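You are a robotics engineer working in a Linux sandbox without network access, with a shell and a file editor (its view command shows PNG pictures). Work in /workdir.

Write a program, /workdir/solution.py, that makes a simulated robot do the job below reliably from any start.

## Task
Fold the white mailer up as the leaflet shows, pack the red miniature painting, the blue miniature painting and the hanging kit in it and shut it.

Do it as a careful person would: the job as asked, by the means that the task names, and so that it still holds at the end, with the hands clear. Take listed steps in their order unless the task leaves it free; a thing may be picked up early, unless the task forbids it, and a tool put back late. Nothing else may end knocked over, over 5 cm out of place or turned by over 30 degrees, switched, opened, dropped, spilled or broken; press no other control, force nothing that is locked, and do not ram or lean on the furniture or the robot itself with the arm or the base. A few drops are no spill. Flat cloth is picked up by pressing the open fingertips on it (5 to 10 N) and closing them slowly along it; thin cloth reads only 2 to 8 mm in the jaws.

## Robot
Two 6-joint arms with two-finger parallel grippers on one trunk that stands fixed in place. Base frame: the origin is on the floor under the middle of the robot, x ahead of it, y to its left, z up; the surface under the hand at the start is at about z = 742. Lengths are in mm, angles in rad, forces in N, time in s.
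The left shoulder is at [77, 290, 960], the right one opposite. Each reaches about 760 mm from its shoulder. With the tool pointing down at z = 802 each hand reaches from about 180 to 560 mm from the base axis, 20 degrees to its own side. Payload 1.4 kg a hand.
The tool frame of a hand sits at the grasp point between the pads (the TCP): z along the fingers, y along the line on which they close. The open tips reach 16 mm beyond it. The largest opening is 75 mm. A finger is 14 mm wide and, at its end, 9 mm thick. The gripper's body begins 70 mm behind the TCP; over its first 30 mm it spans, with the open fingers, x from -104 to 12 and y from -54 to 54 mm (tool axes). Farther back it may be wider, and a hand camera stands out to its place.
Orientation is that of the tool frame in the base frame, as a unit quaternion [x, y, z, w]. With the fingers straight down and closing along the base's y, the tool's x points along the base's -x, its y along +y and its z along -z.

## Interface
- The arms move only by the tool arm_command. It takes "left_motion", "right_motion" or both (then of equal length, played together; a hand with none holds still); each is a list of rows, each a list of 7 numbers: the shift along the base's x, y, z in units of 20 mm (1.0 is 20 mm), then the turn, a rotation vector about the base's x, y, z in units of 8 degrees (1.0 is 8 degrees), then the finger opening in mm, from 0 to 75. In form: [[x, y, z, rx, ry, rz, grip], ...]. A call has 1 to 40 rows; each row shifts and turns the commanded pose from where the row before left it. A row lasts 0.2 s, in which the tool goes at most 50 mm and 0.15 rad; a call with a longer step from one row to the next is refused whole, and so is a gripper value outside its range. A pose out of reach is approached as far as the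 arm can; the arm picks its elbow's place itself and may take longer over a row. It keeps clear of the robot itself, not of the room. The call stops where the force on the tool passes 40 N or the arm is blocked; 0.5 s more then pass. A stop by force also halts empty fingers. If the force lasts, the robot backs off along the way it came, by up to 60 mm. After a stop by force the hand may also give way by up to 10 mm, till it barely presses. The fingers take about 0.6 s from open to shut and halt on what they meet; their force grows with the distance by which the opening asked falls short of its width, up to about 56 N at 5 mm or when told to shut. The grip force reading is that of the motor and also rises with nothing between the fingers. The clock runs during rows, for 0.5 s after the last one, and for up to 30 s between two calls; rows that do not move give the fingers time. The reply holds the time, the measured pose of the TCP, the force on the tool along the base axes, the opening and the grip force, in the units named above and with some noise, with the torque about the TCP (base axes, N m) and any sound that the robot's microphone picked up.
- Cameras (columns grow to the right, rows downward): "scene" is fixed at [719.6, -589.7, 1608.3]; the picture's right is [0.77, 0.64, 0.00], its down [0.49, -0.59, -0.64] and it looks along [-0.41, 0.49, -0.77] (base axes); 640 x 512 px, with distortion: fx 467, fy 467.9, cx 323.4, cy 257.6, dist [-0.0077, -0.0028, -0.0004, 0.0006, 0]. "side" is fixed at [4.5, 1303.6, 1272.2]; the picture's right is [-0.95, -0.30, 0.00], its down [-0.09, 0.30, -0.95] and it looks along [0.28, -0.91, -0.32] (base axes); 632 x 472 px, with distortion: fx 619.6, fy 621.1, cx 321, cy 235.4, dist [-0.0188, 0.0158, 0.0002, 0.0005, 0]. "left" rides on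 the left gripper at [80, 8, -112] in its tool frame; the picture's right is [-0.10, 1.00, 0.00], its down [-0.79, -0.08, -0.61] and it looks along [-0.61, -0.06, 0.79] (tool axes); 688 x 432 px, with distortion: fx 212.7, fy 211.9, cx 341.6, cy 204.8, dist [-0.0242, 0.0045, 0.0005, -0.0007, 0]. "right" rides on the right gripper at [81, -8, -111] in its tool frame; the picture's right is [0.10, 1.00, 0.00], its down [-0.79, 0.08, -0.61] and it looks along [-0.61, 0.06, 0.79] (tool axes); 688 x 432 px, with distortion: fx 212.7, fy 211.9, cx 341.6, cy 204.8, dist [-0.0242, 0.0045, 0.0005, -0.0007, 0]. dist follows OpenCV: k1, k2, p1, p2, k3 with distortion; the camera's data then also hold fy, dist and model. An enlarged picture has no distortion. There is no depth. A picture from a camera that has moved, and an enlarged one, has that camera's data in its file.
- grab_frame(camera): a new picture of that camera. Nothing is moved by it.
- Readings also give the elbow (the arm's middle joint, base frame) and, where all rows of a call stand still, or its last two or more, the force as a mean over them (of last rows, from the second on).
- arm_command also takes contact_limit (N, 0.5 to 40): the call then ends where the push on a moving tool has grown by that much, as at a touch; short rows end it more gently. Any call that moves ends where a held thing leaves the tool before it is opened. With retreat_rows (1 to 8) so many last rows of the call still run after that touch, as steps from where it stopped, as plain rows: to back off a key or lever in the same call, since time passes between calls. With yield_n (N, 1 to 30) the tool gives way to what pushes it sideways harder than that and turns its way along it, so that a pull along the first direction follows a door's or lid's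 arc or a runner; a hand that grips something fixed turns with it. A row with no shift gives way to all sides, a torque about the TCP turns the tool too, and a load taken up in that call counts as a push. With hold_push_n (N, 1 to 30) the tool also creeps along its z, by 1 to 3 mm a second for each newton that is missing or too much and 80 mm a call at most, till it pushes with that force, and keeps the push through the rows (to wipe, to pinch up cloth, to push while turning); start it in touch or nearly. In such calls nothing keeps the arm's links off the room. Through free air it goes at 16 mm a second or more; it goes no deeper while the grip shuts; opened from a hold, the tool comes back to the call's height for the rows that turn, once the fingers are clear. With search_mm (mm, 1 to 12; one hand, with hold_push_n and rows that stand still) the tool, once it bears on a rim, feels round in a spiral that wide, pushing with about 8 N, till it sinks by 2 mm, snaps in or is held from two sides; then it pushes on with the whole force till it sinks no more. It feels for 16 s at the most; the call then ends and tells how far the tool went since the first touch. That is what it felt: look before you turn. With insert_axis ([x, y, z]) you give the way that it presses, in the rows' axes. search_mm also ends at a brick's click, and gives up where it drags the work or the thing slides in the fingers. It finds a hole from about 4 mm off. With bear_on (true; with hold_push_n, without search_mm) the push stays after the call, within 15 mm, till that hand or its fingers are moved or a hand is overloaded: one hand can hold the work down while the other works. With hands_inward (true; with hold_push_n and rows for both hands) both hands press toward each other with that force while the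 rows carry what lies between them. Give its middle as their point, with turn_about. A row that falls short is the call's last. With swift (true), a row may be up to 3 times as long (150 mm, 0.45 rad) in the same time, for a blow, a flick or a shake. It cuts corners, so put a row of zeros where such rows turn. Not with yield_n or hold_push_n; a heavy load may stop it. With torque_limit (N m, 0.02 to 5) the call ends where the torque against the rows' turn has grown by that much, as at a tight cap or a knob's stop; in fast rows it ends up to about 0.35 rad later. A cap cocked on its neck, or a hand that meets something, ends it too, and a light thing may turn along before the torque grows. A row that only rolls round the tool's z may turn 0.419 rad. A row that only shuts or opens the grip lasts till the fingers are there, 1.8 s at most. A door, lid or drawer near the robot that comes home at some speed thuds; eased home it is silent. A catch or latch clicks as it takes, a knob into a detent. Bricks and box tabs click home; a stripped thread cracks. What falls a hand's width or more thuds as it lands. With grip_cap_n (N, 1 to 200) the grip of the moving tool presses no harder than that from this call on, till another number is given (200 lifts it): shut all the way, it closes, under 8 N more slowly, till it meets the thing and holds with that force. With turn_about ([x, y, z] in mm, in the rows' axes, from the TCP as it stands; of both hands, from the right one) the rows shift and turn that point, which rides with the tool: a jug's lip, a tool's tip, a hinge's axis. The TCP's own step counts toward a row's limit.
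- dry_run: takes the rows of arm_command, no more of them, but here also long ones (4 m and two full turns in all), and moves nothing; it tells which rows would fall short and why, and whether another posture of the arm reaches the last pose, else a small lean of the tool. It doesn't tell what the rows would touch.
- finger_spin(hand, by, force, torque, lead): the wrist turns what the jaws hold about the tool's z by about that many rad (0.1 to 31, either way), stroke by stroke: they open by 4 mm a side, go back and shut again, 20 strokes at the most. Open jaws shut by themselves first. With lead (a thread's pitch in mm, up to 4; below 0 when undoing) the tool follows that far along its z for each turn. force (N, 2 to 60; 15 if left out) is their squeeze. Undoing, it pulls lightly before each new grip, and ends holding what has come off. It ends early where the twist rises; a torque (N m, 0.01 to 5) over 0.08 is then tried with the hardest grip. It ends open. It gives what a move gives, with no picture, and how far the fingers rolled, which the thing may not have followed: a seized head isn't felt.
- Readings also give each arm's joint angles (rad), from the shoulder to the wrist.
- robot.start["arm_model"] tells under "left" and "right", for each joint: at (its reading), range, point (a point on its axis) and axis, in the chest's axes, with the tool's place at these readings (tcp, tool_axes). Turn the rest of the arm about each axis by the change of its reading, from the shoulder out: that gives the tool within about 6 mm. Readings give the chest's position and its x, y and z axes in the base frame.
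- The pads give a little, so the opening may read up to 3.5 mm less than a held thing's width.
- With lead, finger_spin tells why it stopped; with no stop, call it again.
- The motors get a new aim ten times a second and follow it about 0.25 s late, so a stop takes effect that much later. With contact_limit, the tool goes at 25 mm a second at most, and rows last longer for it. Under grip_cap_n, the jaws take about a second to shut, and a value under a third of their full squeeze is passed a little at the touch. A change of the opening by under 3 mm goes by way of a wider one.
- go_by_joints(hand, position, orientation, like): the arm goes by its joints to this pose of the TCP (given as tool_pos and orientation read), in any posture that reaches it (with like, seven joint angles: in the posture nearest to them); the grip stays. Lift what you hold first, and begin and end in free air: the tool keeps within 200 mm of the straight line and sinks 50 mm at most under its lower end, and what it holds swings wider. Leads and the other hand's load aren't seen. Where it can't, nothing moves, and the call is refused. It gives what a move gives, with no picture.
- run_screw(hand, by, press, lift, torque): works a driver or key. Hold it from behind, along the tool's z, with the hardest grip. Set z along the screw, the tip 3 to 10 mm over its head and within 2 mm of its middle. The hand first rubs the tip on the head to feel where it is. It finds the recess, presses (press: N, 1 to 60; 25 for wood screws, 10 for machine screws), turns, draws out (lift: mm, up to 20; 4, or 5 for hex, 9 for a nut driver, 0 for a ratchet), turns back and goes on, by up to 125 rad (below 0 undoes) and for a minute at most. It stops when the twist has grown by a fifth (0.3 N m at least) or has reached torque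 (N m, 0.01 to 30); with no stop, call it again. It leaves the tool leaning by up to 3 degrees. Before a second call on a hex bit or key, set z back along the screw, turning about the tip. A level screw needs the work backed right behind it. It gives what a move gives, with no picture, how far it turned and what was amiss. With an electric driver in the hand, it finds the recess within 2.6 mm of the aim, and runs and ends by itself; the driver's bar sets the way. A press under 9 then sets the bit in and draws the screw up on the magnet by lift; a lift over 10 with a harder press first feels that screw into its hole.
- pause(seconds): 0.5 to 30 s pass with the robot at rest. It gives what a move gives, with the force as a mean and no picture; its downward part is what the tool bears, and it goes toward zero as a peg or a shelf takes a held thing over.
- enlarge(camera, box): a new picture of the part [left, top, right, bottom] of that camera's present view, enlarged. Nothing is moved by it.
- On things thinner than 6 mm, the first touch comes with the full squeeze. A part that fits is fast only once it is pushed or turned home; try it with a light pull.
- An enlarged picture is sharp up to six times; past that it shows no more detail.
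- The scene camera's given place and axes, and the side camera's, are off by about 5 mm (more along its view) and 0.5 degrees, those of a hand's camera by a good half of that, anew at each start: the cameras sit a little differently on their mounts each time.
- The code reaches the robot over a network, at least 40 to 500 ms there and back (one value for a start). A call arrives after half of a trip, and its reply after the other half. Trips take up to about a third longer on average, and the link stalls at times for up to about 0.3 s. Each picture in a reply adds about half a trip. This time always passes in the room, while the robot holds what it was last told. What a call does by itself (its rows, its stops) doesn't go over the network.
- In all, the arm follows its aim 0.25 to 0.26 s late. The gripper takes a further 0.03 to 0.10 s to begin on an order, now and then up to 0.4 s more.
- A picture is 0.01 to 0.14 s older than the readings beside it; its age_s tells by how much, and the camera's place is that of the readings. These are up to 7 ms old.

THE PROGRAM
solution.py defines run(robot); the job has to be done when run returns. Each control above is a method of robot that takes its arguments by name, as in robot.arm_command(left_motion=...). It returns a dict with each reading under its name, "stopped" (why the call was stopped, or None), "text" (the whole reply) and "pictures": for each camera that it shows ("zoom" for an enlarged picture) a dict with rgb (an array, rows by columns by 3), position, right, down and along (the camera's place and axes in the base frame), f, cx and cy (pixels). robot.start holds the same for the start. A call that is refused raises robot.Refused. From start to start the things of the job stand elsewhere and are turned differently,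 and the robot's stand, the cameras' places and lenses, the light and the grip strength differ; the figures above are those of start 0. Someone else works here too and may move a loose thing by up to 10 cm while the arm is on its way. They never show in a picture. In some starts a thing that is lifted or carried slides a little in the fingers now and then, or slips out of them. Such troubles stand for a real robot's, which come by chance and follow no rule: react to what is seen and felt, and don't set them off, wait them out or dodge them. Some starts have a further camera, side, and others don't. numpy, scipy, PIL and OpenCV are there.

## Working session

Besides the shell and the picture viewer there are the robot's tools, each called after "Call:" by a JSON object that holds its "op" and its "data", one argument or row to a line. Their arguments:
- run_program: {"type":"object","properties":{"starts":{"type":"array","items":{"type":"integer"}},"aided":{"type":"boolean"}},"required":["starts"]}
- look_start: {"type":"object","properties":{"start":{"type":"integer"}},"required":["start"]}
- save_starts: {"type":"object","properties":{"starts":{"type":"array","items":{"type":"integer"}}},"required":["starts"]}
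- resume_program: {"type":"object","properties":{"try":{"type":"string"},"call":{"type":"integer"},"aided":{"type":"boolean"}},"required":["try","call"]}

Start 0 reads:
time: 0.0
left_tool_pos: [313.5, 116.2, 975.4]
left_orientation: [0.0, 1.0, -0.004, 0.001]
left_ft_force: [-0.8, -0.4, 0.7]
left_wrist_torque: [-0.02, 0.01, 0.04]
left_width: 74.7
left_finger_force: 0.1
left_joint angles: [0.55, 0.291, 0.0, 1.508, 1.337, 1.564, 0.55]
left_elbow: [144.6, 250.3, 1211.4]
right_tool_pos: [313.9, -120.3, 978.1]
right_orientation: [0.0, 1.0, 0.001, 0.007]
right_ft_force: [-0.4, 1.9, -1.0]
right_wrist_torque: [0.0, 0.0, -0.01]
right_width: 74.9
right_finger_force: 0.1
right_joint angles: [0.546, 0.279, 0.0, 1.513, 1.337, 1.576, 0.545]
right_elbow: [140.4, -251.7, 1212.9]
chest position: [0.0, -0.0, 959.7]
chest axes: [[1.0, -0.0004, 0.0], [0.0004, 1.0, 0.0], [0.0, 0.0, 1.0]]
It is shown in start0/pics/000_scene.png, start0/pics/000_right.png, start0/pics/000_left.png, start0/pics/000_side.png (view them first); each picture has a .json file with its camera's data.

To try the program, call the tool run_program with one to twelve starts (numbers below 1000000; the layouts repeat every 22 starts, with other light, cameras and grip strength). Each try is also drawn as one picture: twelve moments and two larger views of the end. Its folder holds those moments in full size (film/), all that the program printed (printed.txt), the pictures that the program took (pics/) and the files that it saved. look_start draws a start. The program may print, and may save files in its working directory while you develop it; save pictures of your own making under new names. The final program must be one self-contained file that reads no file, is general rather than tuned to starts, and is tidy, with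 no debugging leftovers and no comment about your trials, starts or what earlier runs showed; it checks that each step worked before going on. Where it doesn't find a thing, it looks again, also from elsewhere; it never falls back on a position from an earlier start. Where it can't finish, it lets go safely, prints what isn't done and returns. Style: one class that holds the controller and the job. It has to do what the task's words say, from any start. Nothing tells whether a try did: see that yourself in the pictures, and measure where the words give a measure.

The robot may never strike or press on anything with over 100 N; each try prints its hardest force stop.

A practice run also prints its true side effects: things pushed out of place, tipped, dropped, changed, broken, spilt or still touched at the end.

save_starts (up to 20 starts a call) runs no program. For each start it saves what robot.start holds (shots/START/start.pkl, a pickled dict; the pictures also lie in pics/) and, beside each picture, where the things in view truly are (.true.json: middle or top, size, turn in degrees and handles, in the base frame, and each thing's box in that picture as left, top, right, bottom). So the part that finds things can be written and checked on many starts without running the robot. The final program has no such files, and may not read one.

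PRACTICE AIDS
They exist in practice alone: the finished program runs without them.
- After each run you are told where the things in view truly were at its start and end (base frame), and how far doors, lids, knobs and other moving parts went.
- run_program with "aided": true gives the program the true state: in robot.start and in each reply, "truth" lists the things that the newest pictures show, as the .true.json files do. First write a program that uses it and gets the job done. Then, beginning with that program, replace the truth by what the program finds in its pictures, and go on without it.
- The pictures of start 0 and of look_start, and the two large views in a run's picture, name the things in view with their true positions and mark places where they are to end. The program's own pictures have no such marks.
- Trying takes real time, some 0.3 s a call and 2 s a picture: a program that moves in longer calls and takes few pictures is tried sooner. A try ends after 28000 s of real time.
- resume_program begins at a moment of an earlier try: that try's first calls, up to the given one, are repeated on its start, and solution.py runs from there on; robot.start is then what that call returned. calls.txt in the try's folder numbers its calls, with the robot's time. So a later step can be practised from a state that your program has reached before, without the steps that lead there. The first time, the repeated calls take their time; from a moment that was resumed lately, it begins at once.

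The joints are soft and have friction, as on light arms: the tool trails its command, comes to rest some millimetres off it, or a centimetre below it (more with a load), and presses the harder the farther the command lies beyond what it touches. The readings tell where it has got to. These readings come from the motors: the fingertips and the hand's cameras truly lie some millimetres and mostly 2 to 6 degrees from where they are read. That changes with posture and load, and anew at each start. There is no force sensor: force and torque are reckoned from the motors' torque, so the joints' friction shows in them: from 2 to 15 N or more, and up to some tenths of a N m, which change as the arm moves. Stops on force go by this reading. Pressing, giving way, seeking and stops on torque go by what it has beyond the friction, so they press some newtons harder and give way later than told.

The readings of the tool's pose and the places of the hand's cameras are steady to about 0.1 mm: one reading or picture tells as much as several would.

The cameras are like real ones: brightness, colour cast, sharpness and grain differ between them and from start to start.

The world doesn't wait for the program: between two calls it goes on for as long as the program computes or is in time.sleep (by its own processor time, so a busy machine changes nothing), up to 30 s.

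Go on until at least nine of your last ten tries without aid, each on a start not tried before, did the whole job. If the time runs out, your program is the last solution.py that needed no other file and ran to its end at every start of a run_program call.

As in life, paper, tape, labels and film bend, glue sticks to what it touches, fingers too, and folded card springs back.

```bash
cd /workdir; ls -laR . | head -50; cat start0/pics/*.json; nproc; free -g; python3 -V
```

```text
.:
total 16
drwxr-xr-x  4 agent agent 4096 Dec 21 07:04 .
drwxr-xr-x 22 root  root  4096 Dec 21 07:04 ..
drwxr-xr-x  2 agent agent 4096 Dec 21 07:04 pics
drwxr-xr-x  3 agent agent 4096 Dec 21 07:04 start0

./pics:
total 8
drwxr-xr-x 2 agent agent 4096 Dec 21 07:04 .
drwxr-xr-x 4 agent agent 4096 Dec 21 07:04 ..

./start0:
total 12
drwxr-xr-x 3 agent agent 4096 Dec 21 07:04 .
drwxr-xr-x 4 agent agent 4096 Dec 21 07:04 ..
drwxr-xr-x 2 agent agent 4096 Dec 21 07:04 pics

./start0/pics:
total 1656
drwxr-xr-x 2 agent agent   4096 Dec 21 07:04 .
drwxr-xr-x 3 agent agent   4096 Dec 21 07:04 ..
-rw-r--r-- 1 agent agent    275 Jan  1  1970 000_left.json
-rw-r--r-- 1 agent agent 394541 Jan  1  1970 000_left.png
-rw-r--r-- 1 agent agent    275 Jan  1  1970 000_right.json
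-rw-r--r-- 1 agent agent 399180 Jan  1  1970 000_right.png
-rw-r--r-- 1 agent agent    276 Jan  1  1970 000_scene.json
-rw-r--r-- 1 agent agent 472481 Jan  1  1970 000_scene.png
-rw-r--r-- 1 agent agent    272 Jan  1  1970 000_side.json
-rw-r--r-- 1 agent agent 396044 Jan  1  1970 000_side.png
{"position": [233.5, 124.2, 1085.7], "right": [0.0966, 0.9952, -0.01], "down": [0.7868, -0.0702, 0.6131], "along": [0.6096, -0.0672, -0.7899], "f": 212.7, "cx": 341.6, "cy": 204.8, "fy": 211.9, "dist": [-0.0242, 0.0045, 0.0005, -0.0007, 0], "model": "radial", "age_s": 0.016}{"position": [230.9, -129.1, 1087.5], "right": [-0.0983, 0.9951, 0.0003], "down": [0.779, 0.0767, 0.6223], "along": [0.6193, 0.0614, -0.7828], "f": 212.7, "cx": 341.6, "cy": 204.8, "fy": 211.9, "dist": [-0.0242, 0.0045, 0.0005, -0.0007, 0], "model": "radial", "age_s": 0.024}{"position": [719.6, -589.7, 1608.3], "right": [0.7682, 0.6402, 0.0], "down": [0.4905, -0.5886, -0.6426], "along": [-0.4114, 0.4936, -0.7662], "f": 467.0, "cx": 323.4, "cy": 257.6, "fy": 467.9, "dist": [-0.0077, -0.0028, -0.0004, 0.0006, 0], "model": "radial", "age_s": 0.039}{"position": [4.5, 1303.6, 1272.2], "right": [-0.954, -0.2999, 0.0], "down": [-0.0946, 0.3007, -0.949], "along": [0.2847, -0.9053, -0.3152], "f": 619.6, "cx": 321.0, "cy": 235.4, "fy": 621.1, "dist": [-0.0188, 0.0158, 0.0002, 0.0005, 0], "model": "radial", "age_s": 0.046}2
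               total        used        free      shared  buff/cache   available
Mem:               3           0           3           0           0           3
Swap:              0           0           0
Python 3.13.15
```

View /workdir/start0/pics/000_scene.png

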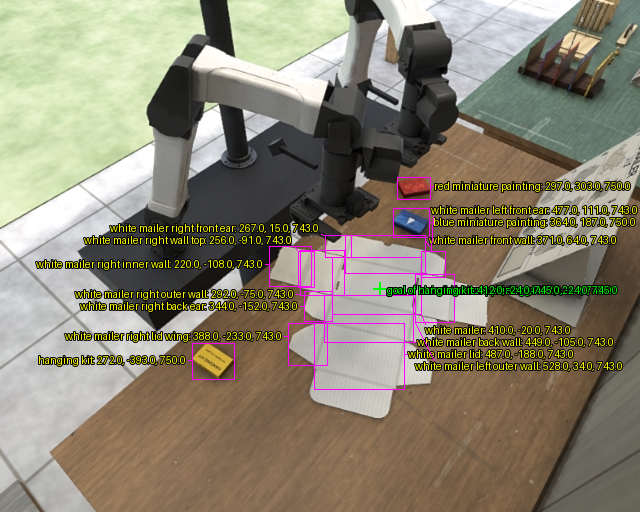

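View /workdir/start0/pics/000_right.png

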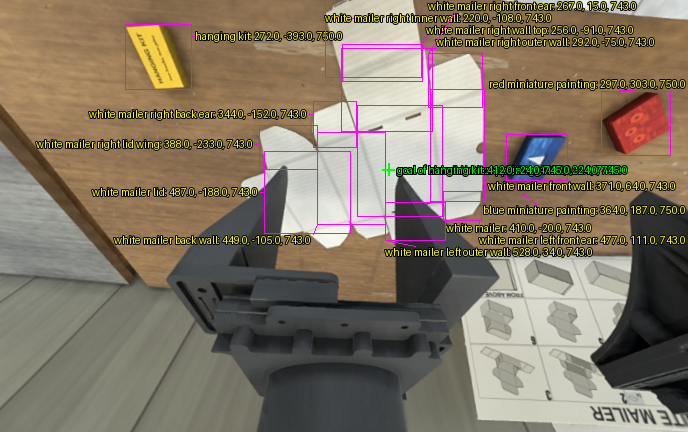

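View /workdir/start0/pics/000_left.png

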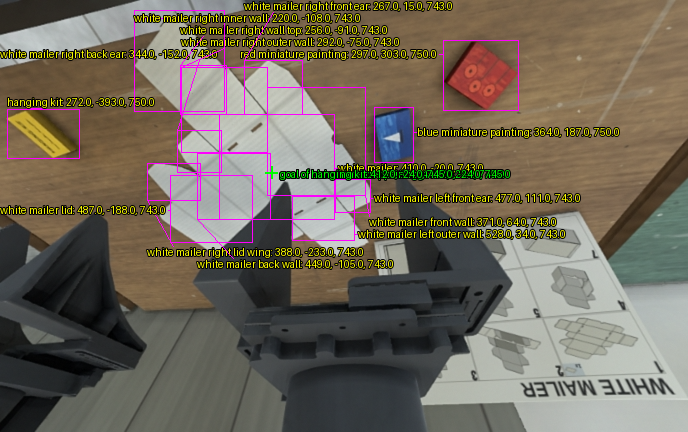

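View /workdir/start0/pics/000_side.png

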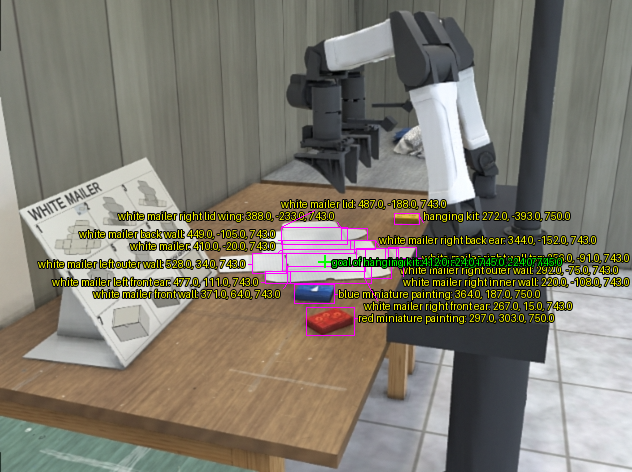

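Call:
{"op": "save_starts", "data": {
  "starts": [0,1,2,3,4,5,6,7,8,9,10,11,12,13,14,15,16,17,18,19]
}}

```text
shots/0: start.pkl, pics/000_scene.true.json, pics/000_right.true.json, pics/000_left.true.json, pics/000_side.true.json
shots/1: start.pkl, pics/000_scene.true.json, pics/000_right.true.json, pics/000_left.true.json, pics/000_side.true.json
shots/2: start.pkl, pics/000_scene.true.json, pics/000_right.true.json, pics/000_left.true.json, pics/000_side.true.json
shots/3: start.pkl, pics/000_scene.true.json, pics/000_right.true.json, pics/000_left.true.json, pics/000_side.true.json
shots/4: start.pkl, pics/000_scene.true.json, pics/000_right.true.json, pics/000_left.true.json, pics/000_side.true.json
shots/5: start.pkl, pics/000_scene.true.json, pics/000_right.true.json, pics/000_left.true.json, pics/000_side.true.json
shots/6: start.pkl, pics/000_scene.true.json, pics/000_right.true.json, pics/000_left.true.json, pics/000_side.true.json
shots/7: start.pkl, pics/000_scene.true.json, pics/000_right.true.json, pics/000_left.true.json, pics/000_side.true.json
shots/8: start.pkl, pics/000_scene.true.json, pics/000_right.true.json, pics/000_left.true.json, pics/000_side.true.json
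shots/9: start.pkl, pics/000_scene.true.json, pics/000_right.true.json, pics/000_left.true.json, pics/000_side.true.json
shots/10: start.pkl, pics/000_scene.true.json, pics/000_right.true.json, pics/000_left.true.json, pics/000_side.true.json
shots/11: start.pkl, pics/000_scene.true.json, pics/000_right.true.json, pics/000_left.true.json, pics/000_side.true.json
shots/12: start.pkl, pics/000_scene.true.json, pics/000_right.true.json, pics/000_left.true.json, pics/000_side.true.json
shots/13: start.pkl, pics/000_scene.true.json, pics/000_right.true.json, pics/000_left.true.json, pics/000_side.true.json
shots/14: start.pkl, pics/000_scene.true.json, pics/000_right.true.json, pics/000_left.true.json, pics/000_side.true.json
shots/15: start.pkl, pics/000_scene.true.json, pics/000_right.true.json, pics/000_left.true.json, pics/000_side.true.json
shots/16: start.pkl, pics/000_scene.true.json, pics/000_right.true.json, pics/000_left.true.json, pics/000_side.true.json
shots/17: start.pkl, pics/000_scene.true.json, pics/000_right.true.json, pics/000_left.true.json, pics/000_side.true.json
shots/18: start.pkl, pics/000_scene.true.json, pics/000_right.true.json, pics/000_left.true.json, pics/000_side.true.json
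shots/19: start.pkl, pics/000_scene.true.json, pics/000_right.true.json, pics/000_left.true.json, pics/000_side.true.json
```

Call:
{"op": "save_starts", "data": {
  "starts": [20,21,22,23,24,25,26,27,28,29,30,31,32,33,34,35,36,37,38,39]
}}

```text
shots/20: start.pkl, pics/000_scene.true.json, pics/000_right.true.json, pics/000_left.true.json, pics/000_side.true.json
shots/21: start.pkl, pics/000_scene.true.json, pics/000_right.true.json, pics/000_left.true.json, pics/000_side.true.json
shots/22: start.pkl, pics/000_scene.true.json, pics/000_right.true.json, pics/000_left.true.json, pics/000_side.true.json
shots/23: start.pkl, pics/000_scene.true.json, pics/000_right.true.json, pics/000_left.true.json, pics/000_side.true.json
shots/24: start.pkl, pics/000_scene.true.json, pics/000_right.true.json, pics/000_left.true.json, pics/000_side.true.json
shots/25: start.pkl, pics/000_scene.true.json, pics/000_right.true.json, pics/000_left.true.json, pics/000_side.true.json
shots/26: start.pkl, pics/000_scene.true.json, pics/000_right.true.json, pics/000_left.true.json, pics/000_side.true.json
shots/27: start.pkl, pics/000_scene.true.json, pics/000_right.true.json, pics/000_left.true.json, pics/000_side.true.json
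shots/28: start.pkl, pics/000_scene.true.json, pics/000_right.true.json, pics/000_left.true.json, pics/000_side.true.json
shots/29: start.pkl, pics/000_scene.true.json, pics/000_right.true.json, pics/000_left.true.json, pics/000_side.true.json
shots/30: start.pkl, pics/000_scene.true.json, pics/000_right.true.json, pics/000_left.true.json, pics/000_side.true.json
shots/31: start.pkl, pics/000_scene.true.json, pics/000_right.true.json, pics/000_left.true.json, pics/000_side.true.json
shots/32: start.pkl, pics/000_scene.true.json, pics/000_right.true.json, pics/000_left.true.json, pics/000_side.true.json
shots/33: start.pkl, pics/000_scene.true.json, pics/000_right.true.json, pics/000_left.true.json, pics/000_side.true.json
shots/34: start.pkl, pics/000_scene.true.json, pics/000_right.true.json, pics/000_left.true.json, pics/000_side.true.json
shots/35: start.pkl, pics/000_scene.true.json, pics/000_right.true.json, pics/000_left.true.json, pics/000_side.true.json
shots/36: start.pkl, pics/000_scene.true.json, pics/000_right.true.json, pics/000_left.true.json, pics/000_side.true.json
shots/37: start.pkl, pics/000_scene.true.json, pics/000_right.true.json, pics/000_left.true.json, pics/000_side.true.json
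shots/38: start.pkl, pics/000_scene.true.json, pics/000_right.true.json, pics/000_left.true.json, pics/000_side.true.json
shots/39: start.pkl, pics/000_scene.true.json, pics/000_right.true.json, pics/000_left.true.json, pics/000_side.true.json
```

```bash
cd /workdir; ls shots/0/pics; cat shots/0/pics/000_scene.true.json; python3 -c "
import pickle
d=pickle.load(open('shots/0/start.pkl','rb'))
for k,v in d.items():
    if k=='pictures':
        for c,p in v.items(): print(c,{a:(b if a!='rgb' else b.shape) for a,b in p.items()})
    else: print(k,repr(v))
"; pip list 2>/dev/null
```

```text
000_left.json
000_left.png
000_left.true.json
000_right.json
000_right.png
000_right.true.json
000_scene.json
000_scene.png
000_scene.true.json
000_side.json
000_side.png
000_side.true.json
{"time_s": 0.0, "things": [{"name": "white mailer", "centre": [410.0, -20.0, 743.0], "size": [186.0, 113.0, 3.0], "yaw": -155.0, "tilt": 0, "foot_top_z": [742.0, 745.0], "box": [332, 257, 421, 314]}, {"name": "red miniature painting", "centre": [297.0, 303.0, 750.0], "size": [75.0, 52.0, 16.0], "yaw": -125.0, "tilt": 0, "foot_top_z": [742.0, 758.0], "box": [397, 177, 430, 199]}, {"name": "white mailer inside", "top": [412.0, -24.0, 745.0], "size": [142.0, 86.0], "yaw": -155.0}, {"name": "blue miniature painting", "centre": [364.0, 187.0, 750.0], "size": [75.0, 52.0, 16.0], "yaw": -174.0, "tilt": 0, "foot_top_z": [742.0, 758.0], "box": [393, 208, 429, 237]}, {"name": "hanging kit", "centre": [272.0, -393.0, 750.0], "size": [70.0, 44.0, 16.0], "yaw": -174.0, "tilt": 0, "foot_top_z": [742.0, 758.0], "box": [192, 343, 234, 379]}, {"name": "white mailer right back ear", "centre": [344.0, -152.0, 743.0], "handles": [[325.0, -156.0, 743.0]], "moves": "turns", "axis": [-0.42, 0.91, 0.0], "pivot": [368.0,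 -143.0, 743.0], "now": 0.0, "shut_open": [90.0, 0.0], "box": [304, 291, 332, 321]}, {"name": "white mailer right outer wall", "centre": [292.0, -75.0, 743.0], "moves": "turns", "axis": [-0.42, 0.91, 0.0], "pivot": [325.0, -59.0, 743.0], "now": -0.0, "shut_open": [90.0, 0.0], "box": [300, 250, 344, 295]}, {"name": "white mailer right wall top", "centre": [256.0, -91.0, 743.0], "moves": "turns", "axis": [-0.42, 0.91, 0.0], "pivot": [259.0, -90.0, 743.0], "now": 0.0, "shut_open": [90.0, 0.0], "box": [298, 251, 314, 287]}, {"name": "white mailer front wall", "centre": [371.0, 64.0, 743.0], "moves": "turns", "axis": [0.91, 0.42, 0.0], "pivot": [387.0, 31.0, 743.0], "now": 0.0, "shut_open": [90.0, 0.0], "box": [345, 235, 425, 273]}, {"name": "white mailer right inner wall", "centre": [220.0, -108.0, 743.0], "handles": [[195.0, -120.0, 743.0]], "moves": "turns", "axis": [-0.42, 0.91, 0.0], "pivot": [253.0, -93.0, 743.0], "now": 0.0, "shut_open": [90.0, 0.0], "box": [269, 246, 311, 286]}, {"name": "white mailer right front ear", "centre": [267.0, 15.0, 743.0], "handles": [[251.0, 3.0, 743.0]], "moves": "turns", "axis": [-0.42, 0.91, 0.0], "pivot": [289.0, 27.0, 743.0], "now": -0.0, "shut_open": [90.0, 0.0], "box": [325, 235, 351, 257]}, {"name": "white mailer right lid wing", "centre": [388.0, -233.0, 743.0], "handles": [[366.0, -255.0, 743.0]], "moves": "turns", "axis": [-0.42, 0.91, 0.0], "pivot": [412.0, -221.0, 743.0], "now": 0.0, "shut_open": [90.0, 0.0], "box": [288, 323, 327, 365]}, {"name": "white mailer back wall", "centre": [449.0, -105.0, 743.0], "moves": "turns", "axis": [-0.91, -0.42, 0.0], "pivot": [434.0, -72.0, 743.0], "now": -0.0, "shut_open": [90.0, 0.0], "box": [324, 295, 413, 342]}, {"name": "white mailer left front ear", "centre": [477.0, 111.0, 743.0], "handles":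 [[496.0, 116.0, 743.0]], "moves": "turns", "axis": [0.42, -0.91, 0.0], "pivot": [453.0, 102.0, 743.0], "now": -0.0, "shut_open": [90.0, 0.0], "box": [421, 251, 445, 277]}, {"name": "white mailer lid", "centre": [487.0, -188.0, 743.0], "moves": "turns", "axis": [-0.91, -0.42, 0.0], "pivot": [464.0, -138.0, 743.0], "now": -0.0, "shut_open": [90.0, 0.0], "box": [314, 323, 404, 389]}, {"name": "white mailer left outer wall", "centre": [528.0, 34.0, 743.0], "moves": "turns", "axis": [0.42, -0.91, 0.0], "pivot": [495.0, 19.0, 743.0], "now": -0.0, "shut_open": [90.0, 0.0], "box": [415, 274, 454, 322]}]}stopped None
text 'time: 0.0\nleft_tool_pos: [313.5, 116.2, 975.4]\nleft_orientation: [0.0, 1.0, -0.004, 0.001]\nleft_ft_force: [-0.8, -0.4, 0.7]\nleft_wrist_torque: [-0.02, 0.01, 0.04]\nleft_width: 74.7\nleft_finger_force: 0.1\nleft_joint angles: [0.55, 0.291, 0.0, 1.508, 1.337, 1.564, 0.55]\nleft_elbow: [144.6, 250.3, 1211.4]\nright_tool_pos: [313.9, -120.3, 978.1]\nright_orientation: [0.0, 1.0, 0.001, 0.007]\nright_ft_force: [-0.4, 1.9, -1.0]\nright_wrist_torque: [0.0, 0.0, -0.01]\nright_width: 74.9\nright_finger_force: 0.1\nright_joint angles: [0.546, 0.279, 0.0, 1.513, 1.337, 1.576, 0.545]\nright_elbow: [140.4, -251.7, 1212.9]\nchest position: [0.0, -0.0, 959.7]\nchest axes: [[1.0, -0.0004, 0.0], [0.0004, 1.0, 0.0], [0.0, 0.0, 1.0]]'
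time 0.0
left_tool_pos [313.5, 116.2, 975.4]
left_orientation [0.0, 1.0, -0.004, 0.001]
left_ft_force [-0.8, -0.4, 0.7]
left_wrist_torque [-0.02, 0.01, 0.04]
left_width 74.7
left_finger_force 0.1
left_joint angles [0.55, 0.291, 0.0, 1.508, 1.337, 1.564, 0.55]
left_elbow [144.6, 250.3, 1211.4]
right_tool_pos [313.9, -120.3, 978.1]
right_orientation [0.0, 1.0, 0.001, 0.007]
right_ft_force [-0.4, 1.9, -1.0]
right_wrist_torque [0.0, 0.0, -0.01]
right_width 74.9
right_finger_force 0.1
right_joint angles [0.546, 0.279, 0.0, 1.513, 1.337, 1.576, 0.545]
right_elbow [140.4, -251.7, 1212.9]
chest position [0.0, -0.0, 959.7]
chest axes [[1.0, -0.0004, 0.0], [0.0004, 1.0, 0.0], [0.0, 0.0, 1.0]]
scene {'position': array([ 719.6, -589.7, 1608.3]), 'right': array([0.7682, 0.6402, 0.    ]), 'down': array([ 0.4905, -0.5886, -0.6426]), 'along': array([-0.4114,  0.4936, -0.7662]), 'f': 467.0, 'cx': 323.4, 'cy': 257.6, 'fy': 467.9, 'dist': array([-0.0077, -0.0028, -0.0004,  0.0006,  0.    ]), 'model': 'radial', 'age_s': 0.039, 'rgb': (512, 640, 3)}
right {'position': array([ 230.9, -129.1, 1087.5]), 'right': array([-9.830e-02,  9.951e-01,  3.000e-04]), 'down': array([0.779 , 0.0767, 0.6223]), 'along': array([ 0.6193,  0.0614, -0.7828]), 'f': 212.7, 'cx': 341.6, 'cy': 204.8, 'fy': 211.9, 'dist': array([-0.0242,  0.0045,  0.0005, -0.0007,  0.    ]), 'model': 'radial', 'age_s': 0.024, 'rgb': (432, 688, 3)}
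left {'position': array([ 233.5,  124.2, 1085.7]), 'right': array([ 0.0966,  0.9952, -0.01  ]), 'down': array([ 0.7868, -0.0702,  0.6131]), 'along': array([ 0.6096, -0.0672, -0.7899]), 'f': 212.7, 'cx': 341.6, 'cy': 204.8, 'fy': 211.9, 'dist': array([-0.0242,  0.0045,  0.0005, -0.0007,  0.    ]), 'model': 'radial', 'age_s': 0.016, 'rgb': (432, 688, 3)}
side {'position': array([   4.5, 1303.6, 1272.2]), 'right': array([-0.954 , -0.2999,  0.    ]), 'down': array([-0.0946,  0.3007, -0.949 ]), 'along': array([ 0.2847, -0.9053, -0.3152]), 'f': 619.6, 'cx': 321.0, 'cy': 235.4, 'fy': 621.1, 'dist': array([-0.0188,  0.0158,  0.0002,  0.0005,  0.    ]), 'model': 'radial', 'age_s': 0.046, 'rgb': (472, 632, 3)}
arm_model {'left': {'at': [0.5496, 0.2913, 0.0, 1.50744, 1.33692, 1.56347, 0.5503], 'range': [[-2.58309, 3.01942], [-1.53589, 2.05949], [0.0, 0.0], [0.03491, 3.05433], [-1.53589, 1.53589], [0.03491, 3.10669], [-2.05949, 2.05949]], 'point': [[60.0, 300.0, -40.9], [77.0, 289.5, 0.0], [77.0, 289.5, 0.0], [141.7, 249.9, 252.9], [356.8, 118.2, 255.9], [390.9, 97.3, 182.2], [357.2, 117.6, 146.6]], 'axis': [[0.0, 0.0, -1.0], [0.5223, 0.8527, 0.0], [0.0, 0.0, 0.0], [0.5223, 0.8527, 0.0], [0.5223, 0.8527, 0.0], [0.8527, -0.5223, 0.0059], [-0.0012, 0.0093, 1.0]], 'slides': [False, False, False, False, False, False, False], 'tcp': [313.4, 116.4, 15.6], 'tool_axes': [[-1.0, -0.0008, -0.0012], [-0.0008, 1.0, -0.0093], [0.0012, -0.0093, -1.0]]}, 'right': {'at': [0.54559, 0.2789, 0.0, 1.5125, 1.33727, 1.57568, 0.54489], 'range': [[-2.58309, 3.01942], [-1.53589, 2.05949], [0.0, 0.0], [0.03491, 3.05433], [-1.53589, 1.53589], [0.03491, 3.10669], [-2.05949, 2.05949]], 'point': [[60.0, -300.0, -40.9], [77.1, -289.6, 0.0], [77.1, -289.6, 0.0], [139.2, -251.9, 253.8], [354.8, -121.0, 258.7], [389.4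, -100.1, 185.3], [356.1, -120.5, 149.5]], 'axis': [[0.0, 0.0, 1.0], [-0.5189, 0.8548, 0.0], [0.0, 0.0, 0.0], [-0.5189, 0.8548, 0.0], [-0.5189, 0.8548, 0.0], [-0.8548, -0.5188, -0.013], [0.0137, 0.0025, -0.9999]], 'slides': [False, False, False, False, False, False, False], 'tcp': [313.9, -120.2, 17.9], 'tool_axes': [[-0.9999, -0.0005, -0.0137], [-0.0006, 1.0, 0.0025], [0.0137, 0.0025, -0.9999]]}}
```

```bash
cd /workdir; cat > /workdir/summ.py <<'E'
import json,glob,pickle,numpy as np
for s in range(40):
    T={}
    for f in glob.glob(f'shots/{s}/pics/*.true.json'):
        for t in json.load(open(f))['things']: T[t['name']]=t
    d=pickle.load(open(f'shots/{s}/start.pkl','rb'))
    m=T['white mailer']
    print(s,'M',m['centre'],m['size'],m['yaw'],'|',*[ (n[:4],T[n]['centre'][:2],T[n]['yaw'],T[n]['size']) for n in ['red miniature painting','blue miniature painting','hanging kit'] if n in T], d['pictures']['scene']['position'], d['left_tool_pos'],d['chest position'])
    if s==0 or s==1:
        a=np.radians(m['yaw']);R=np.array([[np.cos(a),np.sin(a)],[-np.sin(a),np.cos(a)]])
        for n,t in T.items():
            if 'pivot' in t:
                print('   ',n,'c',(R@(np.array(t['centre'][:2])-m['centre'][:2])).round(),'p',(R@(np.array(t['pivot'][:2])-m['centre'][:2])).round(),'ax',(R@t['axis'][:2]).round(1),t['shut_open'],[(R@(np.array(h[:2])-m['centre'][:2])).round() for h in t.get('handles',[])])
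            else: print('   ',t)
E
python3 summ.py; pip list 2>/dev/null; python3 -c "import cv2,scipy,numpy;print(cv2.__version__,scipy.__version__,numpy.__version__)"; python3 -c "import mujoco"; python3 -c "import matplotlib"
```

```text
0 M [410.0, -20.0, 743.0] [186.0, 113.0, 3.0] -155.0 | ('red ', [297.0, 303.0], -125.0, [75.0, 52.0, 16.0]) ('blue', [364.0, 187.0], -174.0, [75.0, 52.0, 16.0]) ('hang', [272.0, -393.0], -174.0, [70.0, 44.0, 16.0]) [ 719.6 -589.7 1608.3] [313.5, 116.2, 975.4] [0.0, -0.0, 959.7]
    {'name': 'white mailer', 'centre': [410.0, -20.0, 743.0], 'size': [186.0, 113.0, 3.0], 'yaw': -155.0, 'tilt': 0, 'foot_top_z': [742.0, 745.0], 'box': [219, 114, 334, 219]}
    {'name': 'red miniature painting', 'centre': [297.0, 303.0, 750.0], 'size': [75.0, 52.0, 16.0], 'yaw': -125.0, 'tilt': 0, 'foot_top_z': [742.0, 758.0], 'box': [443, 40, 518, 110]}
    {'name': 'white mailer inside', 'top': [412.0, -24.0, 745.0], 'size': [142.0, 86.0], 'yaw': -155.0}
    {'name': 'blue miniature painting', 'centre': [364.0, 187.0, 750.0], 'size': [75.0, 52.0, 16.0], 'yaw': -174.0, 'tilt': 0, 'foot_top_z': [742.0, 758.0], 'box': [374, 107, 413, 162]}
    {'name': 'hanging kit', 'centre': [272.0, -393.0, 750.0], 'size': [70.0, 44.0, 16.0], 'yaw': -174.0, 'tilt': 0, 'foot_top_z': [742.0, 758.0], 'box': [7, 109, 79, 158]}
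    white mailer right back ear c [116.  92.] p [90. 94.] ax [-0. -1.] [90.0, 0.0] [array([135.,  87.])]
    white mailer right outer wall c [130.  -0.] p [94. -1.] ax [-0. -1.] [90.0, 0.0] []
    white mailer right wall top c [170.  -1.] p [166.  -0.] ax [-0. -1.] [90.0, 0.0] []
    white mailer front wall c [ -0. -93.] p [ -1. -56.] ax [-1.  0.] [90.0, 0.0] []
    white mailer right inner wall c [209.  -1.] p [173.  -0.] ax [-0. -1.] [90.0, 0.0] [array([237.,  -0.])]
    white mailer right front ear c [115. -92.] p [ 90. -94.] ax [-0. -1.] [90.0, 0.0] [array([134., -88.])]
    white mailer right lid wing c [110. 184.] p [ 83. 183.] ax [-0. -1.] [90.0, 0.0] [array([139., 194.])]
    white mailer back wall c [ 1. 94.] p [ 0. 57.] ax [ 1. -0.] [90.0, 0.0] []
    white mailer left front ear c [-116.  -90.] p [-91. -92.] ax [0. 1.] [90.0, 0.0] [array([-135.,  -87.])]
    white mailer lid c [  1. 185.] p [  1. 130.] ax [ 1. -0.] [90.0, 0.0] []
    white mailer left outer wall c [-130.    1.] p [-94.   1.] ax [0. 1.] [90.0, 0.0] []
1 M [373.0, 16.0, 743.0] [186.0, 113.0, 3.0] -101.0 | ('red ', [353.0, 446.0], 94.0, [75.0, 52.0, 16.0]) ('blue', [550.0, 308.0], -60.0, [75.0, 52.0, 16.0]) ('hang', [497.0, -234.0], -132.0, [70.0, 44.0, 16.0]) [  45.  -464.3 1686.7] [330.0, 216.7, 954.7] [0.0, -0.2, 960.1]
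    {'name': 'white mailer', 'centre': [373.0, 16.0, 743.0], 'size': [186.0, 113.0, 3.0], 'yaw': -101.0, 'tilt': 0, 'foot_top_z': [742.0, 745.0], 'box': [140, 110, 281, 184]}
    {'name': 'red miniature painting', 'centre': [353.0, 446.0, 750.0], 'size': [75.0, 52.0, 16.0], 'yaw': 94.0, 'tilt': 0, 'foot_top_z': [742.0, 758.0], 'box': [468, 79, 540, 132]}
    {'name': 'white mailer inside', 'top': [377.0, 15.0, 745.0], 'size': [142.0, 86.0], 'yaw': -101.0}
    {'name': 'blue miniature painting', 'centre': [550.0, 308.0, 750.0], 'size': [75.0, 52.0, 16.0], 'yaw': -60.0, 'tilt': 0, 'foot_top_z': [742.0, 758.0], 'box': [374, 204, 400, 234]}
    {'name': 'hanging kit', 'centre': [497.0, -234.0, 750.0], 'size': [70.0, 44.0, 16.0], 'yaw': -132.0, 'tilt': 0, 'foot_top_z': [742.0, 758.0], 'box': [108, 207, 154, 238]}
    white mailer left front ear c [-114.  -93.] p [-89. -95.] ax [-0.  1.] [90.0, 0.0] [array([-133.,  -89.])]
    white mailer left inner wall c [-208.   -2.] p [-173.   -1.] ax [-0.  1.] [90.0, 0.0] [array([-237.,   -2.])]
    white mailer left wall top c [-170.   -1.] p [-166.   -2.] ax [-0.  1.] [90.0, 0.0] []
    white mailer left outer wall c [-130.   -1.] p [-94.  -1.] ax [-0.  1.] [90.0, 0.0] []
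    white mailer left back ear c [-115.   91.] p [-90.  93.] ax [-0.  1.] [90.0, 0.0] [array([-135.,   87.])]
    white mailer front wall c [  1. -93.] p [  1. -57.] ax [-1. -0.] [90.0, 0.0] []
    white mailer right inner wall c [210.   1.] p [173.   1.] ax [ 0. -1.] [90.0, 0.0] [array([237.,   1.])]
    white mailer back wall c [-1. 93.] p [ 0. 56.] ax [1. 0.] [90.0, 0.0] []
    white mailer right wall top c [170.   1.] p [167.   1.] ax [ 0. -1.] [90.0, 0.0] []
    white mailer left lid wing c [-110.  183.] p [-83. 182.] ax [-0.  1.] [90.0, 0.0] [array([-139.,  193.])]
    white mailer right front ear c [116. -90.] p [ 90. -93.] ax [ 0. -1.] [90.0, 0.0] [array([135., -87.])]
2 M [421.0, -37.0, 743.0] [186.0, 113.0, 3.0] -51.0 | ('red ', [351.0, 449.0], 153.0, [75.0, 52.0, 16.0]) ('blue', [391.0, 265.0], -55.0, [75.0, 52.0, 16.0]) ('hang', [412.0, -292.0], -116.0, [70.0, 44.0, 16.0]) [  53.5  768.4 1448.9] [294.4, 157.4, 994.1] [-0.1, 0.0, 959.9]
3 M [451.0, -122.0, 743.0] [186.0, 113.0, 3.0] 8.0 | ('red ', [491.0, 376.0], 78.0, [75.0, 52.0, 16.0]) ('blue', [365.0, 279.0], 0.0, [75.0, 52.0, 16.0]) ('hang', [276.0, -240.0], 81.0, [70.0, 44.0, 16.0]) [ 220.5  951.  1442.7] [356.8, 164.4, 955.4] [-0.0, 0.1, 960.1]
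4 M [469.0, -7.0, 744.0] [186.0, 113.0, 3.0] -89.0 | ('red ', [316.0, 238.0], -133.0, [75.0, 52.0, 16.0]) ('blue', [259.0, 93.0], 147.0, [75.0, 52.0, 16.0]) ('hang', [468.0, -373.0], 128.0, [70.0, 44.0, 16.0]) [  87.6  648.9 1502.3] [299.3, 152.9, 997.5] [-0.1, 0.0, 959.9]
5 M [412.0, -175.0, 743.0] [186.0, 113.0, 3.0] -17.0 | ('red ', [326.0, 268.0], -19.0, [75.0, 52.0, 16.0]) ('blue', [497.0, 276.0], 48.0, [75.0, 52.0, 16.0]) ('hang', [364.0, -471.0], 35.0, [70.0, 44.0, 16.0]) [ 208.9  851.3 1465.7] [319.7, 97.2, 954.8] [0.1, 0.1, 959.9]
6 M [425.0, -86.0, 743.0] [186.0, 113.0, 3.0] -87.0 | ('red ', [455.0, 335.0], 65.0, [75.0, 52.0, 16.0]) ('blue', [335.0, 282.0], -1.0, [75.0, 52.0, 16.0]) ('hang', [248.0, -191.0], 111.0, [70.0, 44.0, 16.0]) [ 177.3 1007.4 1418.3] [251.2, 105.0, 1018.0] [0.0, 0.0, 960.0]
7 M [417.0, -31.0, 743.0] [186.0, 113.0, 3.0] -146.0 | ('red ', [297.0, 403.0], -43.0, [75.0, 52.0, 16.0]) ('blue', [377.0, 242.0], 18.0, [75.0, 52.0, 16.0]) ('hang', [242.0, -261.0], 58.0, [70.0, 44.0, 16.0]) [ 264.6  901.  1539.1] [287.3, 169.7, 1002.4] [0.1, 0.0, 960.1]
8 M [463.0, 11.0, 743.0] [186.0, 113.0, 3.0] -139.0 | ('red ', [361.0, 188.0], -156.0, [75.0, 52.0, 16.0]) ('blue', [414.0, 344.0], 168.0, [75.0, 52.0, 16.0]) ('hang', [412.0, -268.0], -175.0, [70.0, 44.0, 16.0]) [ -59.5  978.8 1700.8] [282.5, 181.7, 1008.0] [-0.0, -0.0, 960.0]
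9 M [394.0, -39.0, 743.0] [186.0, 113.0, 3.0] -98.0 | ('red ', [301.0, 309.0], -129.0, [75.0, 52.0, 16.0]) ('blue', [515.0, 248.0], 117.0, [75.0, 52.0, 16.0]) ('hang', [322.0, -480.0], 164.0, [70.0, 44.0, 16.0]) [ 152.9  780.8 1507.4] [357.6, 167.2, 954.7] [-0.0, -0.1, 960.1]
10 M [415.0, 164.0, 743.0] [186.0, 113.0, 3.0] -131.0 | ('red ', [348.0, 385.0], -162.0, [75.0, 52.0, 16.0]) ('blue', [232.0, 307.0], -86.0, [75.0, 52.0, 16.0]) ('hang', [310.0, -131.0], -118.0, [70.0, 44.0, 16.0]) [ 104.5 1084.9 1786.4] [271.6, 280.9, 1003.0] [-0.1, 0.2, 959.9]
11 M [418.0, 12.0, 743.0] [186.0, 113.0, 3.0] -104.0 | ('red ', [507.0, 312.0], -134.0, [75.0, 52.0, 16.0]) ('blue', [572.0, 193.0], -17.0, [75.0, 52.0, 16.0]) ('hang', [402.0, -290.0], 174.0, [70.0, 44.0, 16.0]) [ 816.2  993.7 1835.3] [335.0, 210.8, 954.0] [0.0, -0.1, 960.2]
12 M [367.0, -36.0, 743.0] [186.0, 113.0, 3.0] 54.0 | ('red ', [363.0, 253.0], 96.0, [75.0, 52.0, 16.0]) ('blue', [252.0, 287.0], -49.0, [75.0, 52.0, 16.0]) ('hang', [329.0, -293.0], -129.0, [70.0, 44.0, 16.0]) [ 143.2 1555.5 1865.9] [301.3, 143.1, 981.8] [0.0, -0.2, 959.9]
13 M [454.0, -42.0, 743.0] [186.0, 113.0, 3.0] -140.0 | ('red ', [376.0, 194.0], -131.0, [75.0, 52.0, 16.0]) ('blue', [357.0, 354.0], 66.0, [75.0, 52.0, 16.0]) ('hang', [377.0, -231.0], -50.0, [70.0, 44.0, 16.0]) [ 205.9 -688.1 1390.4] [336.0, 210.3, 982.6] [-0.0, -0.1, 960.0]
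14 M [402.0, 118.0, 743.0] [186.0, 113.0, 3.0] -8.0 | ('red ', [232.0, 322.0], 52.0, [75.0, 52.0, 16.0]) ('blue', [287.0, 458.0], 173.0, [75.0, 52.0, 16.0]) ('hang', [536.0, -91.0], -107.0, [70.0, 44.0, 16.0]) [-324.9 -633.4 1905.9] [280.6, 356.4, 976.3] [0.1, 0.0, 959.9]
15 M [415.0, -68.0, 743.0] [186.0, 113.0, 3.0] -68.0 | ('red ', [463.0, 156.0], -101.0, [75.0, 52.0, 16.0]) ('blue', [424.0, 258.0], 75.0, [75.0, 52.0, 16.0]) ('hang', [485.0, -463.0], -36.0, [70.0, 44.0, 16.0]) [ 358.4 -842.  1477.4] [327.8, 75.3, 953.3] [-0.0, 0.2, 960.1]
16 M [402.0, -49.0, 743.0] [186.0, 113.0, 3.0] -135.0 | ('red ', [449.0, 318.0], -33.0, [75.0, 52.0, 16.0]) ('blue', [315.0, 251.0], 2.0, [75.0, 52.0, 16.0]) ('hang', [384.0, -348.0], 81.0, [70.0, 44.0, 16.0]) [ 768.5 -448.8 1650.3] [379.8, 209.3, 954.2] [-0.0, -0.0, 960.2]
17 M [456.0, 80.0, 743.0] [186.0, 113.0, 3.0] -29.0 | ('red ', [352.0, 419.0], -137.0, [75.0, 52.0, 16.0]) ('blue', [466.0, 361.0], -19.0, [75.0, 52.0, 16.0]) ('hang', [458.0, -335.0], 44.0, [70.0, 44.0, 16.0]) [ 690.9  989.4 1860.9] [261.9, 587.2, 955.7] [0.1, 0.1, 960.0]
18 M [413.0, 9.0, 744.0] [186.0, 113.0, 3.0] -85.0 | ('red ', [258.0, 377.0], 145.0, [75.0, 52.0, 16.0]) ('blue', [290.0, 258.0], 162.0, [75.0, 52.0, 16.0]) ('hang', [423.0, -422.0], -80.0, [70.0, 44.0, 16.0]) [-170.   730.9 1432. ] [332.6, 220.7, 954.0] [-0.2, 0.1, 960.0]
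19 M [489.0, -56.0, 743.0] [186.0, 113.0, 3.0] -124.0 | ('red ', [448.0, 184.0], 155.0, [75.0, 52.0, 16.0]) ('blue', [528.0, 294.0], 8.0, [75.0, 52.0, 16.0]) ('hang', [430.0, -381.0], 102.0, [70.0, 44.0, 16.0]) [ 240.1  662.3 1645. ] [317.5, 109.7, 977.2] [0.0, -0.0, 959.9]
20 M [463.0, -53.0, 743.0] [186.0, 113.0, 3.0] -119.0 | ('red ', [303.0, 219.0], 108.0, [75.0, 52.0, 16.0]) ('blue', [277.0, 378.0], 79.0, [75.0, 52.0, 16.0]) ('hang', [255.0, -371.0], -37.0, [70.0, 44.0, 16.0]) [  81.8 1216.6 1558.2] [313.6, 118.8, 991.7] [-0.0, -0.1, 959.8]
21 M [391.0, -56.0, 744.0] [186.0, 113.0, 3.0] -76.0 | ('red ', [299.0, 245.0], -73.0, [75.0, 52.0, 16.0]) ('blue', [521.0, 195.0], 3.0, [75.0, 52.0, 16.0]) ('hang', [399.0, -405.0], 133.0, [70.0, 44.0, 16.0]) [ 140.6  759.3 1518.8] [317.7, 102.7, 954.8] [0.1, -0.1, 960.2]
22 M [410.0, -20.0, 743.0] [186.0, 113.0, 3.0] -155.0 | ('red ', [297.0, 303.0], -125.0, [75.0, 52.0, 16.0]) ('blue', [364.0, 187.0], -174.0, [75.0, 52.0, 16.0]) ('hang', [272.0, -393.0], -174.0, [70.0, 44.0, 16.0]) [ 711.4 -620.  1583.9] [346.5, 193.2, 954.6] [0.1, 0.1, 960.3]
23 M [373.0, 16.0, 743.0] [186.0, 113.0, 3.0] -101.0 | ('red ', [353.0, 446.0], 94.0, [75.0, 52.0, 16.0]) ('blue', [550.0, 308.0], -60.0, [75.0, 52.0, 16.0]) ('hang', [497.0, -234.0], -132.0, [70.0, 44.0, 16.0]) [  86.3 -464.5 1648.3] [271.3, 581.7, 955.2] [-0.1, -0.2, 959.9]
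24 M [421.0, -37.0, 743.0] [186.0, 113.0, 3.0] -51.0 | ('red ', [351.0, 448.0], 153.0, [75.0, 52.0, 16.0]) ('blue', [391.0, 265.0], -55.0, [75.0, 52.0, 16.0]) ('hang', [412.0, -292.0], -116.0, [70.0, 44.0, 16.0]) [ 665.2 -592.1 1533.5] [273.8, 190.8, 1017.1] [0.1, -0.0, 959.9]
25 M [451.0, -122.0, 743.0] [186.0, 113.0, 3.0] 8.0 | ('red ', [491.0, 376.0], 78.0, [75.0, 52.0, 16.0]) ('blue', [365.0, 279.0], 0.0, [75.0, 52.0, 16.0]) ('hang', [276.0, -240.0], 81.0, [70.0, 44.0, 16.0]) [  54.6  833.6 1538.6] [252.2, 98.8, 1019.8] [0.1, -0.0, 960.0]
26 M [469.0, -7.0, 744.0] [186.0, 113.0, 3.0] -89.0 | ('red ', [316.0, 238.0], -133.0, [75.0, 52.0, 16.0]) ('blue', [259.0, 93.0], 147.0, [75.0, 52.0, 16.0]) ('hang', [468.0, -373.0], 128.0, [70.0, 44.0, 16.0]) [-304.1  852.5 1548.3] [358.5, 173.9, 955.2] [0.1, 0.1, 959.9]
27 M [412.0, -175.0, 743.0] [186.0, 113.0, 3.0] -17.0 | ('red ', [326.0, 268.0], -19.0, [75.0, 52.0, 16.0]) ('blue', [497.0, 276.0], 48.0, [75.0, 52.0, 16.0]) ('hang', [364.0, -471.0], 35.0, [70.0, 44.0, 16.0]) [ 365.2  835.1 1515.8] [320.4, 95.9, 955.2] [0.1, -0.0, 960.0]
28 M [425.0, -86.0, 743.0] [186.0, 113.0, 3.0] -87.0 | ('red ', [455.0, 335.0], 65.0, [75.0, 52.0, 16.0]) ('blue', [335.0, 282.0], -1.0, [75.0, 52.0, 16.0]) ('hang', [248.0, -191.0], 111.0, [70.0, 44.0, 16.0]) [ 240.4 1026.9 1409.3] [306.9, 131.2, 954.4] [0.1, -0.0, 960.1]
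29 M [417.0, -31.0, 743.0] [186.0, 113.0, 3.0] -146.0 | ('red ', [297.0, 403.0], -43.0, [75.0, 52.0, 16.0]) ('blue', [378.0, 242.0], 18.0, [75.0, 52.0, 16.0]) ('hang', [242.0, -262.0], 58.0, [70.0, 44.0, 16.0]) [ 707.3  669.3 1662.9] [353.0, 176.8, 954.6] [-0.1, -0.0, 959.8]
30 M [463.0, 11.0, 743.0] [186.0, 113.0, 3.0] -139.0 | ('red ', [361.0, 188.0], -156.0, [75.0, 52.0, 16.0]) ('blue', [414.0, 344.0], 168.0, [75.0, 52.0, 16.0]) ('hang', [412.0, -268.0], -175.0, [70.0, 44.0, 16.0]) [ 229.   869.1 1383.6] [299.9, 147.1, 1022.9] [-0.2, -0.1, 960.0]
31 M [394.0, -39.0, 743.0] [186.0, 113.0, 3.0] -98.0 | ('red ', [301.0, 309.0], -129.0, [75.0, 52.0, 16.0]) ('blue', [515.0, 248.0], 117.0, [75.0, 52.0, 16.0]) ('hang', [322.0, -480.0], 164.0, [70.0, 44.0, 16.0]) [ -94.9  727.6 1424.4] [312.6, 116.1, 995.7] [-0.1, 0.0, 960.0]
32 M [415.0, 164.0, 743.0] [186.0, 113.0, 3.0] -131.0 | ('red ', [348.0, 385.0], -162.0, [75.0, 52.0, 16.0]) ('blue', [232.0, 307.0], -86.0, [75.0, 52.0, 16.0]) ('hang', [310.0, -131.0], -118.0, [70.0, 44.0, 16.0]) [  78.6 1081.7 1781. ] [259.0, 293.3, 1004.2] [0.0, 0.1, 960.0]
33 M [418.0, 12.0, 743.0] [186.0, 113.0, 3.0] -104.0 | ('red ', [507.0, 312.0], -134.0, [75.0, 52.0, 16.0]) ('blue', [572.0, 193.0], -17.0, [75.0, 52.0, 16.0]) ('hang', [402.0, -290.0], 173.0, [70.0, 44.0, 16.0]) [ 717.6  637.6 1691.5] [306.8, 550.6, 955.6] [0.0, 0.2, 959.9]
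34 M [367.0, -36.0, 743.0] [186.0, 113.0, 3.0] 54.0 | ('red ', [363.0, 253.0], 96.0, [75.0, 52.0, 16.0]) ('blue', [252.0, 287.0], -49.0, [75.0, 52.0, 16.0]) ('hang', [329.0, -293.0], -129.0, [70.0, 44.0, 16.0]) [ 243.   929.4 1465.1] [288.8, 168.9, 995.0] [-0.1, 0.0, 960.0]
35 M [454.0, -42.0, 743.0] [186.0, 113.0, 3.0] -140.0 | ('red ', [376.0, 194.0], -131.0, [75.0, 52.0, 16.0]) ('blue', [357.0, 354.0], 66.0, [75.0, 52.0, 16.0]) ('hang', [377.0, -231.0], -50.0, [70.0, 44.0, 16.0]) [ 814.  -501.7 1533.1] [298.8, 149.1, 981.5] [-0.1, 0.1, 960.0]
36 M [402.0, 118.0, 743.0] [186.0, 113.0, 3.0] -8.0 | ('red ', [232.0, 322.0], 52.0, [75.0, 52.0, 16.0]) ('blue', [287.0, 458.0], 173.0, [75.0, 52.0, 16.0]) ('hang', [536.0, -91.0], -107.0, [70.0, 44.0, 16.0]) [  78.8  947.6 1493.1] [242.6, 309.9, 1019.6] [-0.0, -0.3, 960.2]
37 M [415.0, -68.0, 743.0] [186.0, 113.0, 3.0] -68.0 | ('red ', [463.0, 156.0], -101.0, [75.0, 52.0, 16.0]) ('blue', [424.0, 258.0], 75.0, [75.0, 52.0, 16.0]) ('hang', [485.0, -463.0], -36.0, [70.0, 44.0, 16.0]) [ 856.9  535.7 1598.2] [276.6, 445.1, 952.4] [0.0, 0.1, 959.8]
38 M [402.0, -49.0, 743.0] [186.0, 113.0, 3.0] -135.0 | ('red ', [449.0, 318.0], -33.0, [75.0, 52.0, 16.0]) ('blue', [315.0, 251.0], 2.0, [75.0, 52.0, 16.0]) ('hang', [384.0, -348.0], 81.0, [70.0, 44.0, 16.0]) [ 132.7 -605.4 1564.4] [360.3, 162.1, 954.6] [0.0, -0.0, 959.9]
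39 M [456.0, 80.0, 743.0] [186.0, 113.0, 3.0] -29.0 | ('red ', [352.0, 419.0], -137.0, [75.0, 52.0, 16.0]) ('blue', [466.0, 361.0], -19.0, [75.0, 52.0, 16.0]) ('hang', [458.0, -335.0], 44.0, [70.0, 44.0, 16.0]) [ 655.1 -525.1 1671.1] [316.2, 238.1, 1019.1] [-0.0, 0.1, 959.9]
4.12.0 1.16.1 2.3.5Traceback (most recent call last):
  File "<string>", line 1, in <module>
    import matplotlib
ModuleNotFoundError: No module named 'matplotlib'
```

```bash
cd /workdir; python3 -c "
from PIL import Image
for k in range(2):
    W=Image.new('RGB',(4*480,3*384))
    for i in range(12):
        s=k*12+i
        W.paste(Image.open(f'shots/{s}/pics/000_scene.png').resize((480,384)),((i%4)*480,(i//4)*384))
    W.save(f'/tmp/m{k}.png')
"
```

```text
(no output)
```

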